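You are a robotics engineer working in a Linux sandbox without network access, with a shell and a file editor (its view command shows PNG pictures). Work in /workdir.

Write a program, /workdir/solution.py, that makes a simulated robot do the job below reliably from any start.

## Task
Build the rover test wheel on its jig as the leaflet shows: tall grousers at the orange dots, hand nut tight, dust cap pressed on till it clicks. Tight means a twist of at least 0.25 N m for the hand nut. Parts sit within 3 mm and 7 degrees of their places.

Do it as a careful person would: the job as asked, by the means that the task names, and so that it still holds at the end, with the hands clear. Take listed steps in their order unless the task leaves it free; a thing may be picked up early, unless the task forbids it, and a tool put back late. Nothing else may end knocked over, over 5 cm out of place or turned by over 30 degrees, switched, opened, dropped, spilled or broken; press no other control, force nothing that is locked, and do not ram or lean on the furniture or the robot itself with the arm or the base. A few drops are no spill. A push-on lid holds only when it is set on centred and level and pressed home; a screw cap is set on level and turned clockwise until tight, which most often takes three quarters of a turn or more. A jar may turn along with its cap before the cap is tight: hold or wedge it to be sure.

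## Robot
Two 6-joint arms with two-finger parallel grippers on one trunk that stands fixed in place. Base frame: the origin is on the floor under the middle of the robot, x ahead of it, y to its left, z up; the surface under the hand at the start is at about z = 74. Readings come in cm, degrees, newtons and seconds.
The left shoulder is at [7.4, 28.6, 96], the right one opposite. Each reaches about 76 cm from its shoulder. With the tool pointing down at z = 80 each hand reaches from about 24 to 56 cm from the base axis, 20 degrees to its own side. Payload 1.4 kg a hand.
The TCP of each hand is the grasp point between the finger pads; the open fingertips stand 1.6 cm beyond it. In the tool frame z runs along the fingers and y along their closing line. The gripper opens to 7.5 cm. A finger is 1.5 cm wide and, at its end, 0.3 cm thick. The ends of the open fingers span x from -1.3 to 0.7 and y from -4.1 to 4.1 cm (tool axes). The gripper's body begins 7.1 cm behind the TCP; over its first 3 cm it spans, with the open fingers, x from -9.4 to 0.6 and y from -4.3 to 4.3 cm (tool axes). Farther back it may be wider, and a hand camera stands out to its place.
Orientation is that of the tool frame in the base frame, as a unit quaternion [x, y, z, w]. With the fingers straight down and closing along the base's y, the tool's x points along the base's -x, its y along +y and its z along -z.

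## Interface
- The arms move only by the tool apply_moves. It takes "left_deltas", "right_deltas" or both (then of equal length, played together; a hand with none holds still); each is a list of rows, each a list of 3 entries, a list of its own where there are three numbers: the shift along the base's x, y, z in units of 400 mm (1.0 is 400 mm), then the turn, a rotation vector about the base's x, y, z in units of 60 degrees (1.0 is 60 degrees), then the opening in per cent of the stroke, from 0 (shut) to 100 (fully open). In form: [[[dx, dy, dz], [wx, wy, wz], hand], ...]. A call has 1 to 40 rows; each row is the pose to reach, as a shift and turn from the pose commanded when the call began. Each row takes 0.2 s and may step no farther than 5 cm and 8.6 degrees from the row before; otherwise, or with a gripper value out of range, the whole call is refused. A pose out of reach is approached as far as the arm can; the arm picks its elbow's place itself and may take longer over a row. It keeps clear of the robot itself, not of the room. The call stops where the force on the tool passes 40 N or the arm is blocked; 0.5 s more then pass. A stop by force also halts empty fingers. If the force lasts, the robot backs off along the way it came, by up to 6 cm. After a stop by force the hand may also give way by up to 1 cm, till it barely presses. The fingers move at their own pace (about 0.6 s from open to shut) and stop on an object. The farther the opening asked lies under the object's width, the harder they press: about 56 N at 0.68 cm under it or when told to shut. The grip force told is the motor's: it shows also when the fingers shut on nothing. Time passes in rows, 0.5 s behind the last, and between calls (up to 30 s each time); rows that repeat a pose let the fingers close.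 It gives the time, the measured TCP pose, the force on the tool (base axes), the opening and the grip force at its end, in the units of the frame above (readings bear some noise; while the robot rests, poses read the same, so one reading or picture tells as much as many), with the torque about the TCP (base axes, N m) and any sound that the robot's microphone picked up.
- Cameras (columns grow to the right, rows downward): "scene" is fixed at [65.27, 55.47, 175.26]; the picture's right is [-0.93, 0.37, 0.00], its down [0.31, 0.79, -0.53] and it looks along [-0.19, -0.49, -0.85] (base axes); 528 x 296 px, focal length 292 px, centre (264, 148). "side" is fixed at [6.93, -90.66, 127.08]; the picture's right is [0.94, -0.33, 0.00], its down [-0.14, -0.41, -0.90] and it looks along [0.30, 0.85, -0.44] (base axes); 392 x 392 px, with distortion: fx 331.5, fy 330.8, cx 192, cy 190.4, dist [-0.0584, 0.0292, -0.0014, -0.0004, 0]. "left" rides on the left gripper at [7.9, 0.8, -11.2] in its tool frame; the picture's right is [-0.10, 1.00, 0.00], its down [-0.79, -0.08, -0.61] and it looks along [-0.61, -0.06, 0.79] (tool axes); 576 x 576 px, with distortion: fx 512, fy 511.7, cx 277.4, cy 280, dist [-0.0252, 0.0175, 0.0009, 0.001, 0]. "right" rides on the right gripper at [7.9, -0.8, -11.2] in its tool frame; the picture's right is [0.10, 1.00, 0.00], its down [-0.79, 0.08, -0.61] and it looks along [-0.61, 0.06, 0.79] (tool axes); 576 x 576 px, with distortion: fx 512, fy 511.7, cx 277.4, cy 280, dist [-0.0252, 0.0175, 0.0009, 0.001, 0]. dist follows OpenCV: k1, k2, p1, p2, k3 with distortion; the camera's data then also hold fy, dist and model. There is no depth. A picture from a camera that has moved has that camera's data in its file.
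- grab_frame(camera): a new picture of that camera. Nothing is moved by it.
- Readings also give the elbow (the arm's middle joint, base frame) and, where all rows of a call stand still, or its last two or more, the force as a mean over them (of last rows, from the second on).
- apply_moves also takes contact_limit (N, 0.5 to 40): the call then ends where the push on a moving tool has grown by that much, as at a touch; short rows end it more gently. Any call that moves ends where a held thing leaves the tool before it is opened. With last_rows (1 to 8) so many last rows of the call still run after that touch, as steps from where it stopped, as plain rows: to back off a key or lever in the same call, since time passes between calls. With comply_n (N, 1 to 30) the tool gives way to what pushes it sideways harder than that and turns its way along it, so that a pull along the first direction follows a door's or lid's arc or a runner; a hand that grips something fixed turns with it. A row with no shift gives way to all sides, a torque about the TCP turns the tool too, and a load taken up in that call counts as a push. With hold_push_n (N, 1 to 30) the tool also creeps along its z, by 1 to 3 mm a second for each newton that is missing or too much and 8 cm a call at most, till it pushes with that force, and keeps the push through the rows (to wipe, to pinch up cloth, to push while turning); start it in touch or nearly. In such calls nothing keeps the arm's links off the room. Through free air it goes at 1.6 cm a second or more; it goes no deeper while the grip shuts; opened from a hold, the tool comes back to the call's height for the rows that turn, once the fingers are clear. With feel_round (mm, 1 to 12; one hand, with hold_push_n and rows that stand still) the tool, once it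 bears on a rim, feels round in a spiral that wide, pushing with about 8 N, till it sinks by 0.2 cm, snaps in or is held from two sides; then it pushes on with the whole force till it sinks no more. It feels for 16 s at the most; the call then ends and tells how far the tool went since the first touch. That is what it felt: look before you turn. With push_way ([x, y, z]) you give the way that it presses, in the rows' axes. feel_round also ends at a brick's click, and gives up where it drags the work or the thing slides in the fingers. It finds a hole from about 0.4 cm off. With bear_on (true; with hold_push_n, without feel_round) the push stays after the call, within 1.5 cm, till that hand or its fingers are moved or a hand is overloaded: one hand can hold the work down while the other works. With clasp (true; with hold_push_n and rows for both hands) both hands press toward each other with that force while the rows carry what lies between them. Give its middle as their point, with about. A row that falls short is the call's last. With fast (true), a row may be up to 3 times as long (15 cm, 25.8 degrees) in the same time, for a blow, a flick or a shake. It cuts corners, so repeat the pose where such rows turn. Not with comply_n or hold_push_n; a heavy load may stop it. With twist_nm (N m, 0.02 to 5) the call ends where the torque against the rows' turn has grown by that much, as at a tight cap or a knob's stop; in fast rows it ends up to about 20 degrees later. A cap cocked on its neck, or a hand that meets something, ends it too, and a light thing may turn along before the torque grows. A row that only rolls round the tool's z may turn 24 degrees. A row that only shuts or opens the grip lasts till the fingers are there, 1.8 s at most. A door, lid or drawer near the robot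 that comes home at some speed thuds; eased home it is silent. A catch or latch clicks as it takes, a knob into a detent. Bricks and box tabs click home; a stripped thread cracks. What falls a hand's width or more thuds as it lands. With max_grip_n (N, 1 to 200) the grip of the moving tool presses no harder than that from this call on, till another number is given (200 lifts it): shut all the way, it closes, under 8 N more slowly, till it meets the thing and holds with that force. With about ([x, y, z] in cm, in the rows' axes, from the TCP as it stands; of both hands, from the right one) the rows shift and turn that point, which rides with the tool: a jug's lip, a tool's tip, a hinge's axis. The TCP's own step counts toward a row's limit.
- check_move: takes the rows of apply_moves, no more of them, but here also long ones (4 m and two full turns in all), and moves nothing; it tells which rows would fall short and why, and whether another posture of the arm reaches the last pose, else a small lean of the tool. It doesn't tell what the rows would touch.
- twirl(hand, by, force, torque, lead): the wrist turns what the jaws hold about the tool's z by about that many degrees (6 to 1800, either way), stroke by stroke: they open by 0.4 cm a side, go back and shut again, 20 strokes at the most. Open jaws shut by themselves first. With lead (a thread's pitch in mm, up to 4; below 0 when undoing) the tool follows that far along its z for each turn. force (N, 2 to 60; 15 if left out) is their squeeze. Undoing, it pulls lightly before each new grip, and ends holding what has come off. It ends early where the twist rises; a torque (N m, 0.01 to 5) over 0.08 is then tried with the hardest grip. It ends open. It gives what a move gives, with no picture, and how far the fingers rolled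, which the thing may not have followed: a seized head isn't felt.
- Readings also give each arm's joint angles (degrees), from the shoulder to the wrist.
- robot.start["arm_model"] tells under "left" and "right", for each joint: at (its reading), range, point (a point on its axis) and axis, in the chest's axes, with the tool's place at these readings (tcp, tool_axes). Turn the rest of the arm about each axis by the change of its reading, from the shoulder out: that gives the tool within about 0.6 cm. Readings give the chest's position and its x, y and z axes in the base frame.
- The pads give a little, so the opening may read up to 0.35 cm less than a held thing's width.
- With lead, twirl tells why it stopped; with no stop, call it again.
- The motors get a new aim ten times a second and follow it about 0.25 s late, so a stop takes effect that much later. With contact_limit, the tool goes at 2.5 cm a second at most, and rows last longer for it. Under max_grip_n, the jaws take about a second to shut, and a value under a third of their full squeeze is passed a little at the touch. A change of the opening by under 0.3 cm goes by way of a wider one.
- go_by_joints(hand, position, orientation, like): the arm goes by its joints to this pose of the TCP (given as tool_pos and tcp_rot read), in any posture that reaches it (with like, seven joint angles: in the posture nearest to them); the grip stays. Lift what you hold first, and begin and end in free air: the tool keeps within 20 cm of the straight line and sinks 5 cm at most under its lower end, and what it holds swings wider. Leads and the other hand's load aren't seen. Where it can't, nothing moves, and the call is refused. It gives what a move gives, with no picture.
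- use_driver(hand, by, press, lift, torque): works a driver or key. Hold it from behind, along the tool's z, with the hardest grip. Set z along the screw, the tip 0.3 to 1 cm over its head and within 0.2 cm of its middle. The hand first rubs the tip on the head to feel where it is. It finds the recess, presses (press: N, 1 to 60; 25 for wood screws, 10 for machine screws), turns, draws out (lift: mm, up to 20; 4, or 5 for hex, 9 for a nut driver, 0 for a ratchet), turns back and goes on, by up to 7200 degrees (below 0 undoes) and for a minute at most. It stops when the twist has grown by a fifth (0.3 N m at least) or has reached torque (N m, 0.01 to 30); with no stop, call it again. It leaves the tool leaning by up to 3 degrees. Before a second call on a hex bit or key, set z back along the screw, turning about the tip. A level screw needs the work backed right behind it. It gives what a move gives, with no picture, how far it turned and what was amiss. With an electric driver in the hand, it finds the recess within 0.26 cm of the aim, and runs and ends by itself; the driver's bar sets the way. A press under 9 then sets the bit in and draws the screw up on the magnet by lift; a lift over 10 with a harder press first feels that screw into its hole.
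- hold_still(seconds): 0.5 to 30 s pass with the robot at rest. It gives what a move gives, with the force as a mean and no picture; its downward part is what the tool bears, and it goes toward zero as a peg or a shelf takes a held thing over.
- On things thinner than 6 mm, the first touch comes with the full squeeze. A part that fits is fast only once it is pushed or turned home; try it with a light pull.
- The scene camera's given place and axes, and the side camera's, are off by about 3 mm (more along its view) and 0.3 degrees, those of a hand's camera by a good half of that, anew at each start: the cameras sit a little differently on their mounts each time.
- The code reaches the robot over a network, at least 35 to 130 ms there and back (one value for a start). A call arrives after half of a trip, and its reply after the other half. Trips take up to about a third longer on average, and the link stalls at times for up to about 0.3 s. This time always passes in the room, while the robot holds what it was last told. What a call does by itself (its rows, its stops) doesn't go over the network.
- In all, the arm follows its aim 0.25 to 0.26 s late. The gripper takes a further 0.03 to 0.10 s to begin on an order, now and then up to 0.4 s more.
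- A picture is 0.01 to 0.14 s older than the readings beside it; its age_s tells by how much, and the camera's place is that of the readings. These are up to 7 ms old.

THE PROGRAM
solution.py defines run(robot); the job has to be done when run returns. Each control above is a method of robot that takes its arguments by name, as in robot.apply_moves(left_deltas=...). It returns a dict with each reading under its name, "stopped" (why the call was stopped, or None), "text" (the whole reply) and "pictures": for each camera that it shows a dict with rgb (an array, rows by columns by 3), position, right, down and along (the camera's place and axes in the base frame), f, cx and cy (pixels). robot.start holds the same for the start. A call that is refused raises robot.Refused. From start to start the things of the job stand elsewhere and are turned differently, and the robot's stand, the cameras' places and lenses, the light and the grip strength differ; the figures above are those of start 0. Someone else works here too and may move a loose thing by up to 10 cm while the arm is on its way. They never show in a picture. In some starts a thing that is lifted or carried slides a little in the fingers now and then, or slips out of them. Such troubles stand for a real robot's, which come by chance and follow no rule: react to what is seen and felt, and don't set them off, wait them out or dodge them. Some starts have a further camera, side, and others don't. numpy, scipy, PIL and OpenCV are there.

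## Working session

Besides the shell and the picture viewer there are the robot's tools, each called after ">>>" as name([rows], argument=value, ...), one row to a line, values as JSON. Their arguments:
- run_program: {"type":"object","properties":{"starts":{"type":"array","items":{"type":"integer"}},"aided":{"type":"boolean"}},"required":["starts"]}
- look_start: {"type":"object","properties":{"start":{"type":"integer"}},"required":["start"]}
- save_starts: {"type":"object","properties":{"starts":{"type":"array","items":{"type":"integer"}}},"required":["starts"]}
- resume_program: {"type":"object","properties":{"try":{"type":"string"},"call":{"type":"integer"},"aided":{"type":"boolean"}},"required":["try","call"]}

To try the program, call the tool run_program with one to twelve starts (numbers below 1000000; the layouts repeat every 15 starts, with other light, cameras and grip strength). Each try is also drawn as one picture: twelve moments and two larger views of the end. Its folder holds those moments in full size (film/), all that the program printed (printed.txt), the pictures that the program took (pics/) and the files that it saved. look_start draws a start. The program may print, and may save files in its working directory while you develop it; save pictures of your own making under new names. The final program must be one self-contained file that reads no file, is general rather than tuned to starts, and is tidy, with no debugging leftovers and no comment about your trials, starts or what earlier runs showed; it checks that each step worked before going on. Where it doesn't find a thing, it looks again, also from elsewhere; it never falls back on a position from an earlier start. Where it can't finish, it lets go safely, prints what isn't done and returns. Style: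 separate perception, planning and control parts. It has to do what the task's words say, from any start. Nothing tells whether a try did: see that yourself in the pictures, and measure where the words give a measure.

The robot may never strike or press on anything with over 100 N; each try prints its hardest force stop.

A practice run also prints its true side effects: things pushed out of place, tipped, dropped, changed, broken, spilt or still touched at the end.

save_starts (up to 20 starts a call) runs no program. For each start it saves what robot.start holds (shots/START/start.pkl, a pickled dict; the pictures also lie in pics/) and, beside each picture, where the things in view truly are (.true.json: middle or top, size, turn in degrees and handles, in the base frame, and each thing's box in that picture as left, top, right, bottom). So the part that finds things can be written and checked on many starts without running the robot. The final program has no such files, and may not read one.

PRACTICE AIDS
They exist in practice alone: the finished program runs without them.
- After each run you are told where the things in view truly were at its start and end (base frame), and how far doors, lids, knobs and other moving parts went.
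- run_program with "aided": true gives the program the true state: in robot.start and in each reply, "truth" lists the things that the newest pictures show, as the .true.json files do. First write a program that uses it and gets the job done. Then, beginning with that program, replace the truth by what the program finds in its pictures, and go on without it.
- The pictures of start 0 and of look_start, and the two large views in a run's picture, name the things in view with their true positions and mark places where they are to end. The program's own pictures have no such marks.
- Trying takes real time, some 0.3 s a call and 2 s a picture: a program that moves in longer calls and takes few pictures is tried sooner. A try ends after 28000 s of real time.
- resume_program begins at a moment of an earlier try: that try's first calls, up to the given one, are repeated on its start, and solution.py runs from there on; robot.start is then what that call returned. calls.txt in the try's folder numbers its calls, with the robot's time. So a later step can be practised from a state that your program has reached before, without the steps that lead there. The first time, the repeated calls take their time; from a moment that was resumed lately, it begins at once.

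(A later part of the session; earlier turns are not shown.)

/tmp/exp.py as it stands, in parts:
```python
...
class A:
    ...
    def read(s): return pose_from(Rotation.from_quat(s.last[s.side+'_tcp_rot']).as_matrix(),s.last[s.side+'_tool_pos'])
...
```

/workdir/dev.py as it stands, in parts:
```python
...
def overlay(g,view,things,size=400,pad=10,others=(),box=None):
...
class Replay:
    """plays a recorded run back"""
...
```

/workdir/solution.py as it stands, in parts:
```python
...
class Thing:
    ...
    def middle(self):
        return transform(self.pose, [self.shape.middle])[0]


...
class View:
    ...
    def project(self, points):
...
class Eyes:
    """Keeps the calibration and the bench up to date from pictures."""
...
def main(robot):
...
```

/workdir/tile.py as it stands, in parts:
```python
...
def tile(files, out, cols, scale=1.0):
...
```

```bash
cd /workdir; for s in 2 6; do grep -v '^  \(File\|  \)' runs/011_start$s/notes.txt | cut -c1-200 | head -70; done
```

```text
[36 t100 cpu33] pick left hub spacer [62.8   8.29 75.56] change [ 0.19  0.07 -0.08 -0.05 -0.35  0.  ] cost 1.31
[38 t104 cpu33]  miss [ 0.03 -0.01 -0.03] width 4.91 4.98
[41 t110 cpu34]  look (0.91, 149.0) [-0.09 -0.03  0.05  0.14  0.76 -0.04] None
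[41 t110 cpu34]   err [-0.44  0.06 -0.6   0.2   1.86  0.08] q [ 0.05  0.29  0.33  0.49 -0.02 -0.12]
[43 t112 cpu34]  look (0.66, 109.0) [-0.18  0.03  0.    0.22  1.32 -0.01] None
[43 t112 cpu34]   err [-0.11  0.07  0.    0.46  1.15  0.  ] q [-0.03  0.04  0.03 -0.22  0.21  0.16]
[44 t114 cpu34]  lower 6.76 [ 0.04  0.06  0.1   0.24 -0.06  0.03] [0.2, 0.1, -1.2]
[45 t116 cpu34]  lower 4.86 [ 0.15  0.    0.23 -0.07 -0.3  -0.01] [0.1, -0.3, -0.8]
[46 t118 cpu34]  lower 1.00 [ 0.16 -0.03  0.45 -0.11 -0.57 -0.06] [-2.2, 1.8, -0.1]
[50 t126 cpu35] pick left wheel drum [54.5  31.81 78.01] change [-0.12 -0.25  0.08 -0.2   0.17  0.28] cost 0.24
[52 t130 cpu35]  miss [ 0.19 -0.19  0.07] width 1.38 1.40
[55 t136 cpu36]  look (0.83, 302.0) [ 0.08 -0.   -0.07 -0.01 -0.4  -0.03] None
[55 t136 cpu36]   err [-0.   -0.14  0.27 -0.13 -0.09 -0.07] q [ 0.1  -0.3  -0.06  0.04  0.07  0.11]
[56 t139 cpu36]  lower 5.16 [ 0.13 -0.14 -0.45 -0.17 -0.24  0.09] [1.4, -1.5, -1.2]
[57 t140 cpu36]  lower 3.26 [ 0.06  0.07 -0.21 -0.04 -0.42 -0.06] [-1.1, 0.8, -3.0]
[58 t142 cpu36]  lower -0.40 [ 0.02  0.08  0.28  0.07 -0.27  0.02] [1.5, -1.2, -0.7]
[64 t154 cpu36] pick right wheel cover [ 56.94 -46.43  75.78] change [ 0.21  0.11  0.09 -0.13 -0.19  0.02] cost 0.82
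[66 t160 cpu36]  miss [-0.05 -0.05  0.07] width 4.64 4.76
[69 t167 cpu37]  look (0.85, 166.0) [-0.04  0.   -0.03 -0.07 -0.04 -0.05] wheel drum
[69 t167 cpu37]   err [ 0.07 -0.11 -0.11 -0.24  0.03 -0.08] q [-0.04  0.01 -0.2   0.17  0.04 -0.06]
[70 t169 cpu37]  lower 2.16 [-0.18  0.14 -0.29 -0.13  0.18 -0.11] [3.1, 0.5, 0.8]
[71 t170 cpu38]  lower 0.26 [ 0.02 -0.02  0.26  0.03 -0.12 -0.14] [1.8, 0.6, 0.4]
[72 t171 cpu38]  lower -0.40 [ 0.06  0.03  0.4   0.08  0.03 -0.11] [2.4, 0.6, 1.8]
[77 t179 cpu38] pick right washer [ 62.45 -25.58  76.19] change [-0.02 -0.03 -0.07  0.06  0.07  0.  ] cost 0.69
[79 t184 cpu38]  miss [ 0.06 -0.11  0.21] width 3.67 3.79
[82 t189 cpu39]  look (0.75, 50.0) [ 0.02  0.01 -0.01 -0.31 -0.26  0.23] wheel cover
[82 t189 cpu39]   err [-0.15 -0.07 -0.32  0.05  0.11  0.14] q [-0.14 -0.11  0.55 -0.22  0.46  0.04]
[84 t192 cpu40]  look (0.75, 50.0) [-0.03 -0.01  0.02 -0.06  0.11  0.04] wheel cover
[84 t192 cpu40]   err [-0.08  0.01 -0.07 -0.56  0.07  0.24] q [ 0.18 -0.41  1.04 -0.66 -0.43 -0.19]
[85 t195 cpu40]   err [ 0.1  -0.09  0.17 -0.1  -0.28 -0.15] q [-0.05  0.03 -0.38  0.05 -0.11  0.07]
[86 t198 cpu40]   err [-0.03 -0.02  0.04  0.09  0.01 -0.01] q [-0.05 -0.07  0.04  0.04  0.1  -0.01]
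[87 t200 cpu40]  lower 2.50 [ 0.08  0.04  0.1   0.07 -0.11 -0.01] [1.3, 0.2, -0.7]
[88 t201 cpu40]  lower 0.80 [-0.03 -0.05  0.02  0.18  0.1  -0.12] [-5.3, -2.8, -0.9]
[92 t207 cpu40] pick right hand nut [ 52.97 -24.19  75.79] change [-0.08 -0.03 -0.14 -0.17  0.37 -0.  ] cost 0.31
[94 t212 cpu40]  miss [-0.04 -0.04  0.02] width 3.88 3.99
[97 t217 cpu41]  look (0.58, 67.0) [ 0.4   0.04 -0.15  0.17 -0.61 -0.15] wheel cover
[97 t217 cpu41]   err [ 0.17 -0.06 -0.42  0.41 -0.22 -0.13] q [-0.17 -0.42  1.14 -0.45  0.37 -0.12]
[99 t220 cpu42]  look (0.61, 73.0) [ 0.55  0.08 -0.2   0.4   5.48 -0.32] wheel cover
[99 t220 cpu42]   err [ 0.51  0.11 -0.24  0.24  5.64 -0.2 ] q [ 0.08  0.1  -0.15  0.2  -0.11 -0.08]
[100 t224 cpu42]   err [-0.01 -0.05 -0.1  -0.3   0.04 -0.14] q [ 0.08 -0.    0.23 -0.21 -0.37  0.06]
[36 t99 cpu29] TROUBLE the hub spacer is not where it was
[40 t108 cpu30] pick left hub spacer [30.7  41.31 75.55] change [ 0.3  -0.16 -0.21  1.05  0.61  0.01] cost 1.36
[42 t113 cpu30]  miss [-0.05 -0.12  0.08] width 4.88 4.98
[45 t121 cpu31]  look (0.96, 149.0) [ 0.16 -0.02  0.    0.03 -0.12 -0.03] jig
[45 t121 cpu31]   err [-0.14  0.11 -0.37  0.27  0.73  0.03] q [ 0.05  0.26  0.02  0.59 -0.03 -0.15]
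[46 t123 cpu31]  lower 6.76 [-0.02 -0.01  0.07 -0.1  -0.22 -0.14] [-1.1, -0.4, 1.0]
[47 t125 cpu31]  lower 4.86 [ 0.37 -0.09  0.31 -0.39 -0.89  0.09] [0.7, 0.0, 0.6]
[48 t126 cpu31]  lower 1.00 [ 0.44 -0.16  0.24 -0.38 -0.78  0.23] [0.6, -1.2, 1.2]
[52 t133 cpu32] pick left wheel drum [47.52 38.31 77.99] change [ 0.22 -0.1   0.08 -0.32 -0.08  0.13] cost 0.24
[54 t138 cpu32]  miss [ 0.06 -0.1  -0.05] width 1.39 1.40
[57 t144 cpu33]  look (0.86, 287.0) [-0.    0.   -0.07 -0.09  0.04  0.02] None
[57 t144 cpu33]   err [ 0.1   0.03 -0.24  0.12 -0.4   0.11] q [ 0.05  0.33 -0.24  0.36 -0.16 -0.03]
[58 t146 cpu33]  lower 5.16 [-0.07 -0.04  0.1  -0.37 -0.06  0.05] [-0.4, -0.4, -4.0]
[59 t148 cpu33]  lower 3.26 [-0.    0.11  0.06  0.2   0.39  0.01] [0.2, -1.0, -3.2]
[60 t149 cpu33]  lower -0.40 [-0.08  0.16  0.29  0.25  0.53 -0.11] [0.0, -1.3, -2.5]
[66 t161 cpu33] pick right wheel cover [ 47.39 -39.73  75.81] change [ 0.5  -0.42  0.07 -0.17 -0.47  0.1 ] cost 0.70
[68 t166 cpu33]  miss [ 0.01 -0.03  0.11] width 4.65 4.76
[71 t173 cpu35]  look (0.77, 148.0) [-0.08 -0.05 -0.12 -0.4   0.3  -0.38] wheel drum
[71 t173 cpu35]   err [ 0.11  0.09  0.1  -0.27  0.12 -0.05] q [ 0.07  0.34 -1.14  0.85  0.22 -0.24]
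[72 t176 cpu35]  lower 2.16 [-0.03  0.02 -0.15 -0.11 -0.07 -0.02] [2.3, 2.9, -0.9]
[73 t177 cpu35]  lower 0.26 [ 0.04  0.07  0.01  0.28 -0.04 -0.16] [0.8, 0.9, -0.3]
[74 t178 cpu35]  lower -0.40 [ 0.07  0.05  0.36  0.28 -0.16 -0.06] [3.1, 2.4, 2.6]
[79 t185 cpu35] pick right washer [ 54.31 -14.53  76.1 ] change [0.1  0.13 0.01 0.07 0.06 0.  ] cost 0.93
[81 t190 cpu35]  miss [ 0.05 -0.09  0.05] width 3.70 3.79
[84 t195 cpu36]  look (0.72, 50.0) [ 0.37 -0.03 -0.16  1.88  0.37 -1.29] wheel cover
[84 t195 cpu36]   err [ 0.21 -0.33 -0.44  1.67  0.65 -1.77] q [-0.11  0.19  0.17 -0.1  -0.21  0.15]
[86 t198 cpu37]  look (0.75, 51.0) [ 0.18  0.02 -0.07 -0.13 -0.59  0.14] wheel cover
[86 t198 cpu37]   err [ 0.17  0.06  0.13 -0.31 -0.95  0.42] q [ 0.06 -0.34  0.25 -0.2   0.07 -0.25]
[87 t201 cpu37]   err [-0.02 -0.04  0.07 -0.04  0.15  0.  ] q [-0.03  0.06 -0.32  0.42 -0.03 -0.06]
[88 t203 cpu37]  lower 2.50 [ 0.37  0.04  0.59 -0.13 -0.85  0.11] [-0.7, 0.5, 1.3]
[91 t206 cpu38]  look (0.76, 52.0) [ 0.06  0.   -0.02 -0.09 -0.14  0.07] wheel cover
[91 t206 cpu38]   err [ 0.08  0.04  0.01 -0.25 -0.47  0.08] q [ 0.1  -0.18  0.35 -0.5  -0.12  0.01]
[93 t210 cpu38]  look (0.76, 52.0) [ 0.02 -0.01 -0.01 -0.06 -0.06  0.03] wheel cover
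[93 t210 cpu38]   err [-0.03 -0.06  0.02 -0.    0.13  0.15] q [-0.11  0.09 -0.29  0.51  0.17 -0.15]
[94 t212 cpu38]  lower 2.50 [ 0.37  0.03  0.34 -0.11 -0.81  0.09] [1.6, -1.1, 3.0]
[95 t213 cpu38]  lower 0.80 [ 0.39 -0.06  0.44  0.08 -0.76  0.05] [0.3, 0.5, 2.0]
[99 t219 cpu38] pick right hand nut [ 48.09 -18.83  75.67] change [-0.02  0.31 -0.18 -0.15  0.44 -0.  ] cost 0.36
[101 t224 cpu39]  miss [-0.07 -0.13  0.04] width 3.83 3.99
[104 t229 cpu40]  look (0.55, 65.0) [ 0.09  0.02 -0.08 -0.38  2.37  0.4 ] wheel cover
[104 t229 cpu40]   err [ 0.02 -0.07 -0.12 -0.39  2.34  0.37] q [-0.03 -0.24  0.58 -0.19  0.12 -0.04]
[106 t232 cpu40]  look (0.62, 69.0) [ 0.53  0.05 -0.14  0.01  6.82  0.26] wheel cover
[106 t232 cpu40]   err [ 0.48  0.01 -0.19 -0.08  6.67  0.26] q [-0.02 -0.32  0.73 -0.54 -0.01 -0.03]
[107 t235 cpu40]   err [-0.01  0.03 -0.06 -0.08  0.08 -0.01] q [ 0.07  0.06  0.01  0.   -0.12  0.02]
```

```bash
cd /workdir; for s in 4; do grep -v '^  \(File\|  \)' runs/011_start$s/notes.txt | cut -c1-170 | sed 's/ cpu[0-9]*//' | tail -n +17 | head -90; done
```

```text
[63 t151] pick left tall grouser [29.9  38.46 77.66] change [ 0.14  0.02 -0.13  0.89 -0.14  1.45] cost 0.57
[65 t157]  miss [ 0.05 -0.01  0.07] width 2.90 3.00
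[68 t162]  look (0.98, 110.0) [-0.01 -0.23  0.06 -0.68 -0.06 -0.11] wheel drum
[68 t162]   err [ 0.11 -0.26  0.08 -0.58 -0.02  0.  ] q [ 0.17  0.19 -0.06  0.02 -0.1   0.08]
[70 t165]  look (0.95, 107.0) [-0.01 -0.   -0.   -0.22 -0.26  0.23] wheel drum
[70 t165]   err [ 0.03  0.05 -0.37  0.02 -0.41  0.22] q [-0.04  0.18  0.54 -0.45  0.07  0.05]
[71 t167]  lower 4.50 [-0.06 -0.08  0.32 -0.27  0.02  0.28] [2.6, -2.5, 0.9]
[72 t168]  lower 2.40 [-0.04 -0.01  0.33 -0.2   0.22 -0.12] [-6.0, 3.2, -1.2]
[77 t180] pick right tall grouser [25.16  7.96 77.77] change [-0.54  0.51 -0.   -0.7   0.11 -0.52] cost 0.65
[79 t185]  miss [-0.19 -0.09  0.02] width 2.90 3.00
[82 t191]  look (0.96, 108.0) [-0.02  0.02  0.26  1.03 -0.28 -1.01] wheel drum
[82 t191]   err [ 0.01 -0.1   0.32  0.86 -0.47 -0.92] q [ 0.1  -0.02  0.05  0.21 -0.13 -0.09]
[84 t194]  look (0.97, 109.0) [ 0.   -0.02  0.02  0.06 -0.05 -0.02] wheel drum
[84 t194]   err [ 0.01  0.07  0.14  0.31 -0.03 -0.2 ] q [ 0.03 -0.17  0.08 -0.17 -0.07  0.21]
[85 t196]  lower 4.50 [-0.04  0.16  0.04  0.24  0.19  0.06] [-5.3, -3.3, -0.4]
[86 t197]  lower 2.40 [-0.11  0.19  0.11  0.12  0.2   0.19] [0.2, -0.6, 1.2]
[91 t208] pick left tall grouser [26.35 14.28 77.71] change [ 0.62 -0.84  0.05 -1.02 -0.24  1.44] cost 0.82
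[93 t213]  miss [ 0.13 -0.07 -0.07] width 2.90 3.00
[96 t220]  look (0.82, 100.0) [ 0.03  0.1   0.05  0.05 -0.42 -0.96] wheel drum
[96 t220]   err [ 0.07 -0.03 -0.32 -0.18 -0.61 -1.27] q [ 0.08  0.01  0.44 -0.41 -0.38  0.2 ]
[97 t221]  lower 4.50 [-0.12  0.14  0.92  0.6   0.2   0.33] [-1.5, 0.7, 0.7]
[100 t225]  look (0.85, 104.0) [ 0.   -0.02  0.02  0.08  0.04 -0.11] wheel drum
[100 t225]   err [ 0.1  -0.07 -0.19 -0.33  0.25 -0.1 ] q [-0.16  0.31 -0.14  0.21  0.2  -0.14]
[102 t228]  look (0.95, 116.0) [-0.   -0.    0.01  0.04  0.01 -0.29] wheel drum
[102 t228]   err [-0.18 -0.07  0.22  0.34 -0.04 -0.38] q [ 0.12 -0.56  0.64 -0.48 -0.23  0.17]
[103 t230]   err [-0.1   0.01  0.17 -0.07  0.17  0.11] q [ 0.04  0.2  -0.74  0.6   0.2  -0.03]
[104 t232]   err [-0.04  0.14  0.    0.23  0.35 -0.02] q [-0.1   0.07 -0.09 -0.24  0.35  0.  ]
[105 t235]   err [-0.06 -0.02  0.05  0.14  0.04  0.05] q [ 0.06 -0.26  0.38 -0.26  0.02  0.02]
[106 t237]  lower 4.50 [0.02 0.08 0.22 0.43 0.01 0.04] [8.5, -9.0, 1.7]
[107 t238]  lower 2.40 [ 0.06  0.06 -0.09  0.22 -0.04  0.03] [-5.6, 5.9, -1.1]
[111 t245] pick left tall grouser [28.96 22.37 77.81] change [-0.14  0.06  0.05  1.18  0.19 -2.5 ] cost 1.59
[113 t250]  miss [0.06 0.   0.07] width 2.90 3.00
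[116 t258]  look (0.94, 100.0) [-0.02 -0.26 -0.07 -0.48  0.1   0.65] wheel drum
[116 t258]   err [-0.13 -0.15 -0.14 -0.63 -0.15  0.9 ] q [-0.26  0.53 -0.82  0.59  0.13 -0.3 ]
[118 t260]  look (0.93, 99.0) [-0.   -0.04 -0.05  0.13 -0.14  0.08] wheel drum
[118 t260]   err [ 0.04 -0.15 -0.18  0.15 -0.08 -0.18] q [ 0.15 -0.16  0.62 -0.59 -0.02  0.36]
[119 t263]   err [ 0.18  0.04 -0.12 -0.1  -0.32  0.09] q [-0.1  -0.03  0.3   0.08  0.1  -0.19]
[120 t265]   err [ 0.04 -0.05 -0.05 -0.05  0.04  0.22] q [ 0.04 -0.15  0.35 -0.22  0.05 -0.18]
[121 t267]  lower 4.50 [-0.06 -0.1   0.28 -0.15  0.07 -0.2 ] [-0.3, 0.0, 1.2]
[122 t268]  lower 2.40 [-0.08 -0.06  0.14 -0.14  0.07 -0.21] [-0.6, -1.1, 1.2]
[127 t281] pick right tall grouser [33.73 22.2  77.92] change [-0.18  1.69  0.2  -0.6  -0.28 -3.73] cost 1.53
[129 t286]  miss [ 0.07 -0.06  0.06] width 2.93 3.00
[132 t292]  look (0.94, 143.0) [ 0.   -0.67  0.34 -2.22 -0.3   2.49] wheel drum
[132 t292]   err [ 0.12 -0.76  0.02 -2.51 -0.24  2.74] q [ 0.08  0.22  0.39 -0.66 -0.17  0.19]
[134 t295]  look (0.95, 144.0) [-0.   -0.08  0.01  0.69  0.1   0.92] wheel drum
[134 t295]   err [ 0.02 -0.26  0.2   0.81  0.17  0.79] q [-0.18 -0.09 -0.15  0.33  0.31 -0.17]
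[135 t297]   err [-0.13  0.04  0.03 -0.26  0.13 -0.02] q [ 0.15 -0.14  0.06  0.23 -0.26  0.09]
[136 t300]   err [ 0.07  0.04 -0.03  0.27 -0.21 -0.09] q [-0.04 -0.16  0.52 -0.81  0.13  0.2 ]
[137 t302]   err [ 0.11 -0.06  0.16  0.02 -0.1  -0.14] q [-0.09 -0.   -0.33  0.19 -0.03  0.05]
[139 t306]  lower 4.50 [-0.03  0.12  0.36  0.29 -0.07  0.  ] [0.1, -0.1, 0.5]
[140 t308]  lower 2.40 [ 0.04  0.19  0.49  0.41 -0.19  0.07] [-0.7, -0.2, 1.5]
[145 t320] pick left short grouser [28.02 -5.74 77.76] change [-0.26 -0.49  0.01  0.6   0.29 -1.66] cost 0.66
[147 t326]  miss [-0.07 -0.21  0.03] width 2.00 2.10
[150 t332]  look (0.95, 100.0) [-0.05 -0.15  0.07  0.9   0.69 -0.97] wheel drum
[150 t332]   err [ 0.05 -0.08  0.26  1.11  0.64 -1.13] q [ 0.04  0.34 -0.78  0.7   0.08 -0.05]
[152 t334]  look (0.93, 97.0) [-0.    0.03  0.02 -0.19  0.09 -0.76] wheel drum
[152 t334]   err [-0.05 -0.   -0.07 -0.37  0.1  -0.89] q [ 0.01 -0.25  0.62 -0.48 -0.21  0.2 ]
[153 t336]  lower 4.50 [ 0.09 -0.15  0.8  -0.51 -0.17 -0.05] [5.6, -3.5, 3.8]
[156 t340]  look (0.96, 101.0) [ 0.   -0.03 -0.02  0.14 -0.08  0.21] wheel drum
[156 t340]   err [ 0.08 -0.05 -0.03  0.05 -0.08  0.31] q [ 0.05  0.15 -0.17 -0.05 -0.11  0.05]
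[158 t342]  look (0.94, 98.0) [ 0.    0.    0.   -0.01 -0.05  0.08] wheel drum
[158 t342]   err [-0.03 -0.02  0.11  0.02 -0.16 -0.18] q [-0.07  0.05 -0.31  0.25  0.02  0.16]
[159 t344]  lower 4.50 [ 0.04 -0.09  0.81 -0.81 -0.51  0.03] [3.7, -2.2, 2.1]
[162 t347]  look (0.97, 101.0) [ 0.   -0.01 -0.01  0.01 -0.03 -0.02] wheel drum
[162 t347]   err [ 0.06 -0.06 -0.02 -0.1  -0.3   0.25] q [-0.03 -0.17  0.35 -0.46  0.27 -0.15]
[164 t350]  look (0.94, 99.0) [ 0.    0.01  0.01 -0.01 -0.01  0.19] wheel drum
[164 t350]   err [ 0.03 -0.1   0.16 -0.14  0.1   0.02] q [ 0.07  0.34 -0.93  0.57 -0.27  0.26]
[165 t352]   err [-0.1  -0.02 -0.16  0.12  0.12  0.07] q [-0.09  0.15  0.05 -0.06  0.01 -0.18]
[166 t355]   err [-0.1   0.12 -0.14  0.21  0.14 -0.09] q [-0.02 -0.16  0.56 -0.13 -0.05  0.05]
[167 t357]   err [-0.06  0.02  0.06 -0.14  0.08 -0.08] q [ 0.   -0.31  0.47 -0.24 -0.15  0.03]
[168 t359]  lower 4.50 [ 0.1  -0.    0.83 -0.38 -0.38  0.11] [4.5, -1.5, 2.8]
[169 t360] TROUBLE the short grouser does not go in
[169 t360] Traceback (most recent call last):
<run_path>.Trouble: the short grouser does not go in
```

```bash
cd /workdir && cat > show.py <<'E'
import dev,sys,tile,warnings
warnings.simplefilter('ignore')
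# show.py RUN call,call,... : replays with the run's own solution.py and overlays at the looks
run=sys.argv[1]; ks=eval(sys.argv[2]+','); half=int(sys.argv[3]) if len(sys.argv)>3 else 160
import os
src=open(f'runs/{run}/solution.py').read() if os.path.exists(f'runs/{run}/solution.py') else open('solution.py').read()
ECHO=True; exec(compile(src,'sol','exec')); note=lambda *a:None
rep=dev.Replay(run,max(ks)); ims=[]; sw=Eyes.sight_wheel; SAVE={}
def sight(s,view,held=(),sw=sw):
    r=sw(s,view,held)
    if rep.k in ks:
        c=view.project(held[0].middle[None])[0]-(0,half*.3) if held else (288,200)
        ims.append(dev.overlay(globals(),view,[*held,*([r] if r else [])],size=600,box=(*c,half),others=held))
    return r
Eyes.sight_wheel=sight
try: main(rep)
except dev.Done: pass
tile.tile(ims,'v/a.png',min(3,len(ims)),1)
E
ls runs/011_start4; python show.py 011_start4 "70,84,152,164,134,102" 170
```

```text
calls.txt
film
film.png
log.pkl
notes.txt
pics
printed.txt
solution.pyTraceback (most recent call last):
  File "/workdir/show.py", line 8, in <module>
    rep=dev.Replay(run,max(ks)); ims=[]; sw=Eyes.sight_wheel; SAVE={}
  File "/workdir/dev.py", line 32, in __init__
    s.start,s.log=pickle.load(open(f'/workdir/runs/{run}/log.pkl','rb')); s.k=0; s.upto=upto
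                              ~~~~^^^^^^^^^^^^^^^^^^^^^^^^^^^^^^^^^^^^^
FileNotFoundError: [Errno 2] No such file or directory: '/workdir/runs/<function run at 0x7fd752a40400>/log.pkl'
```

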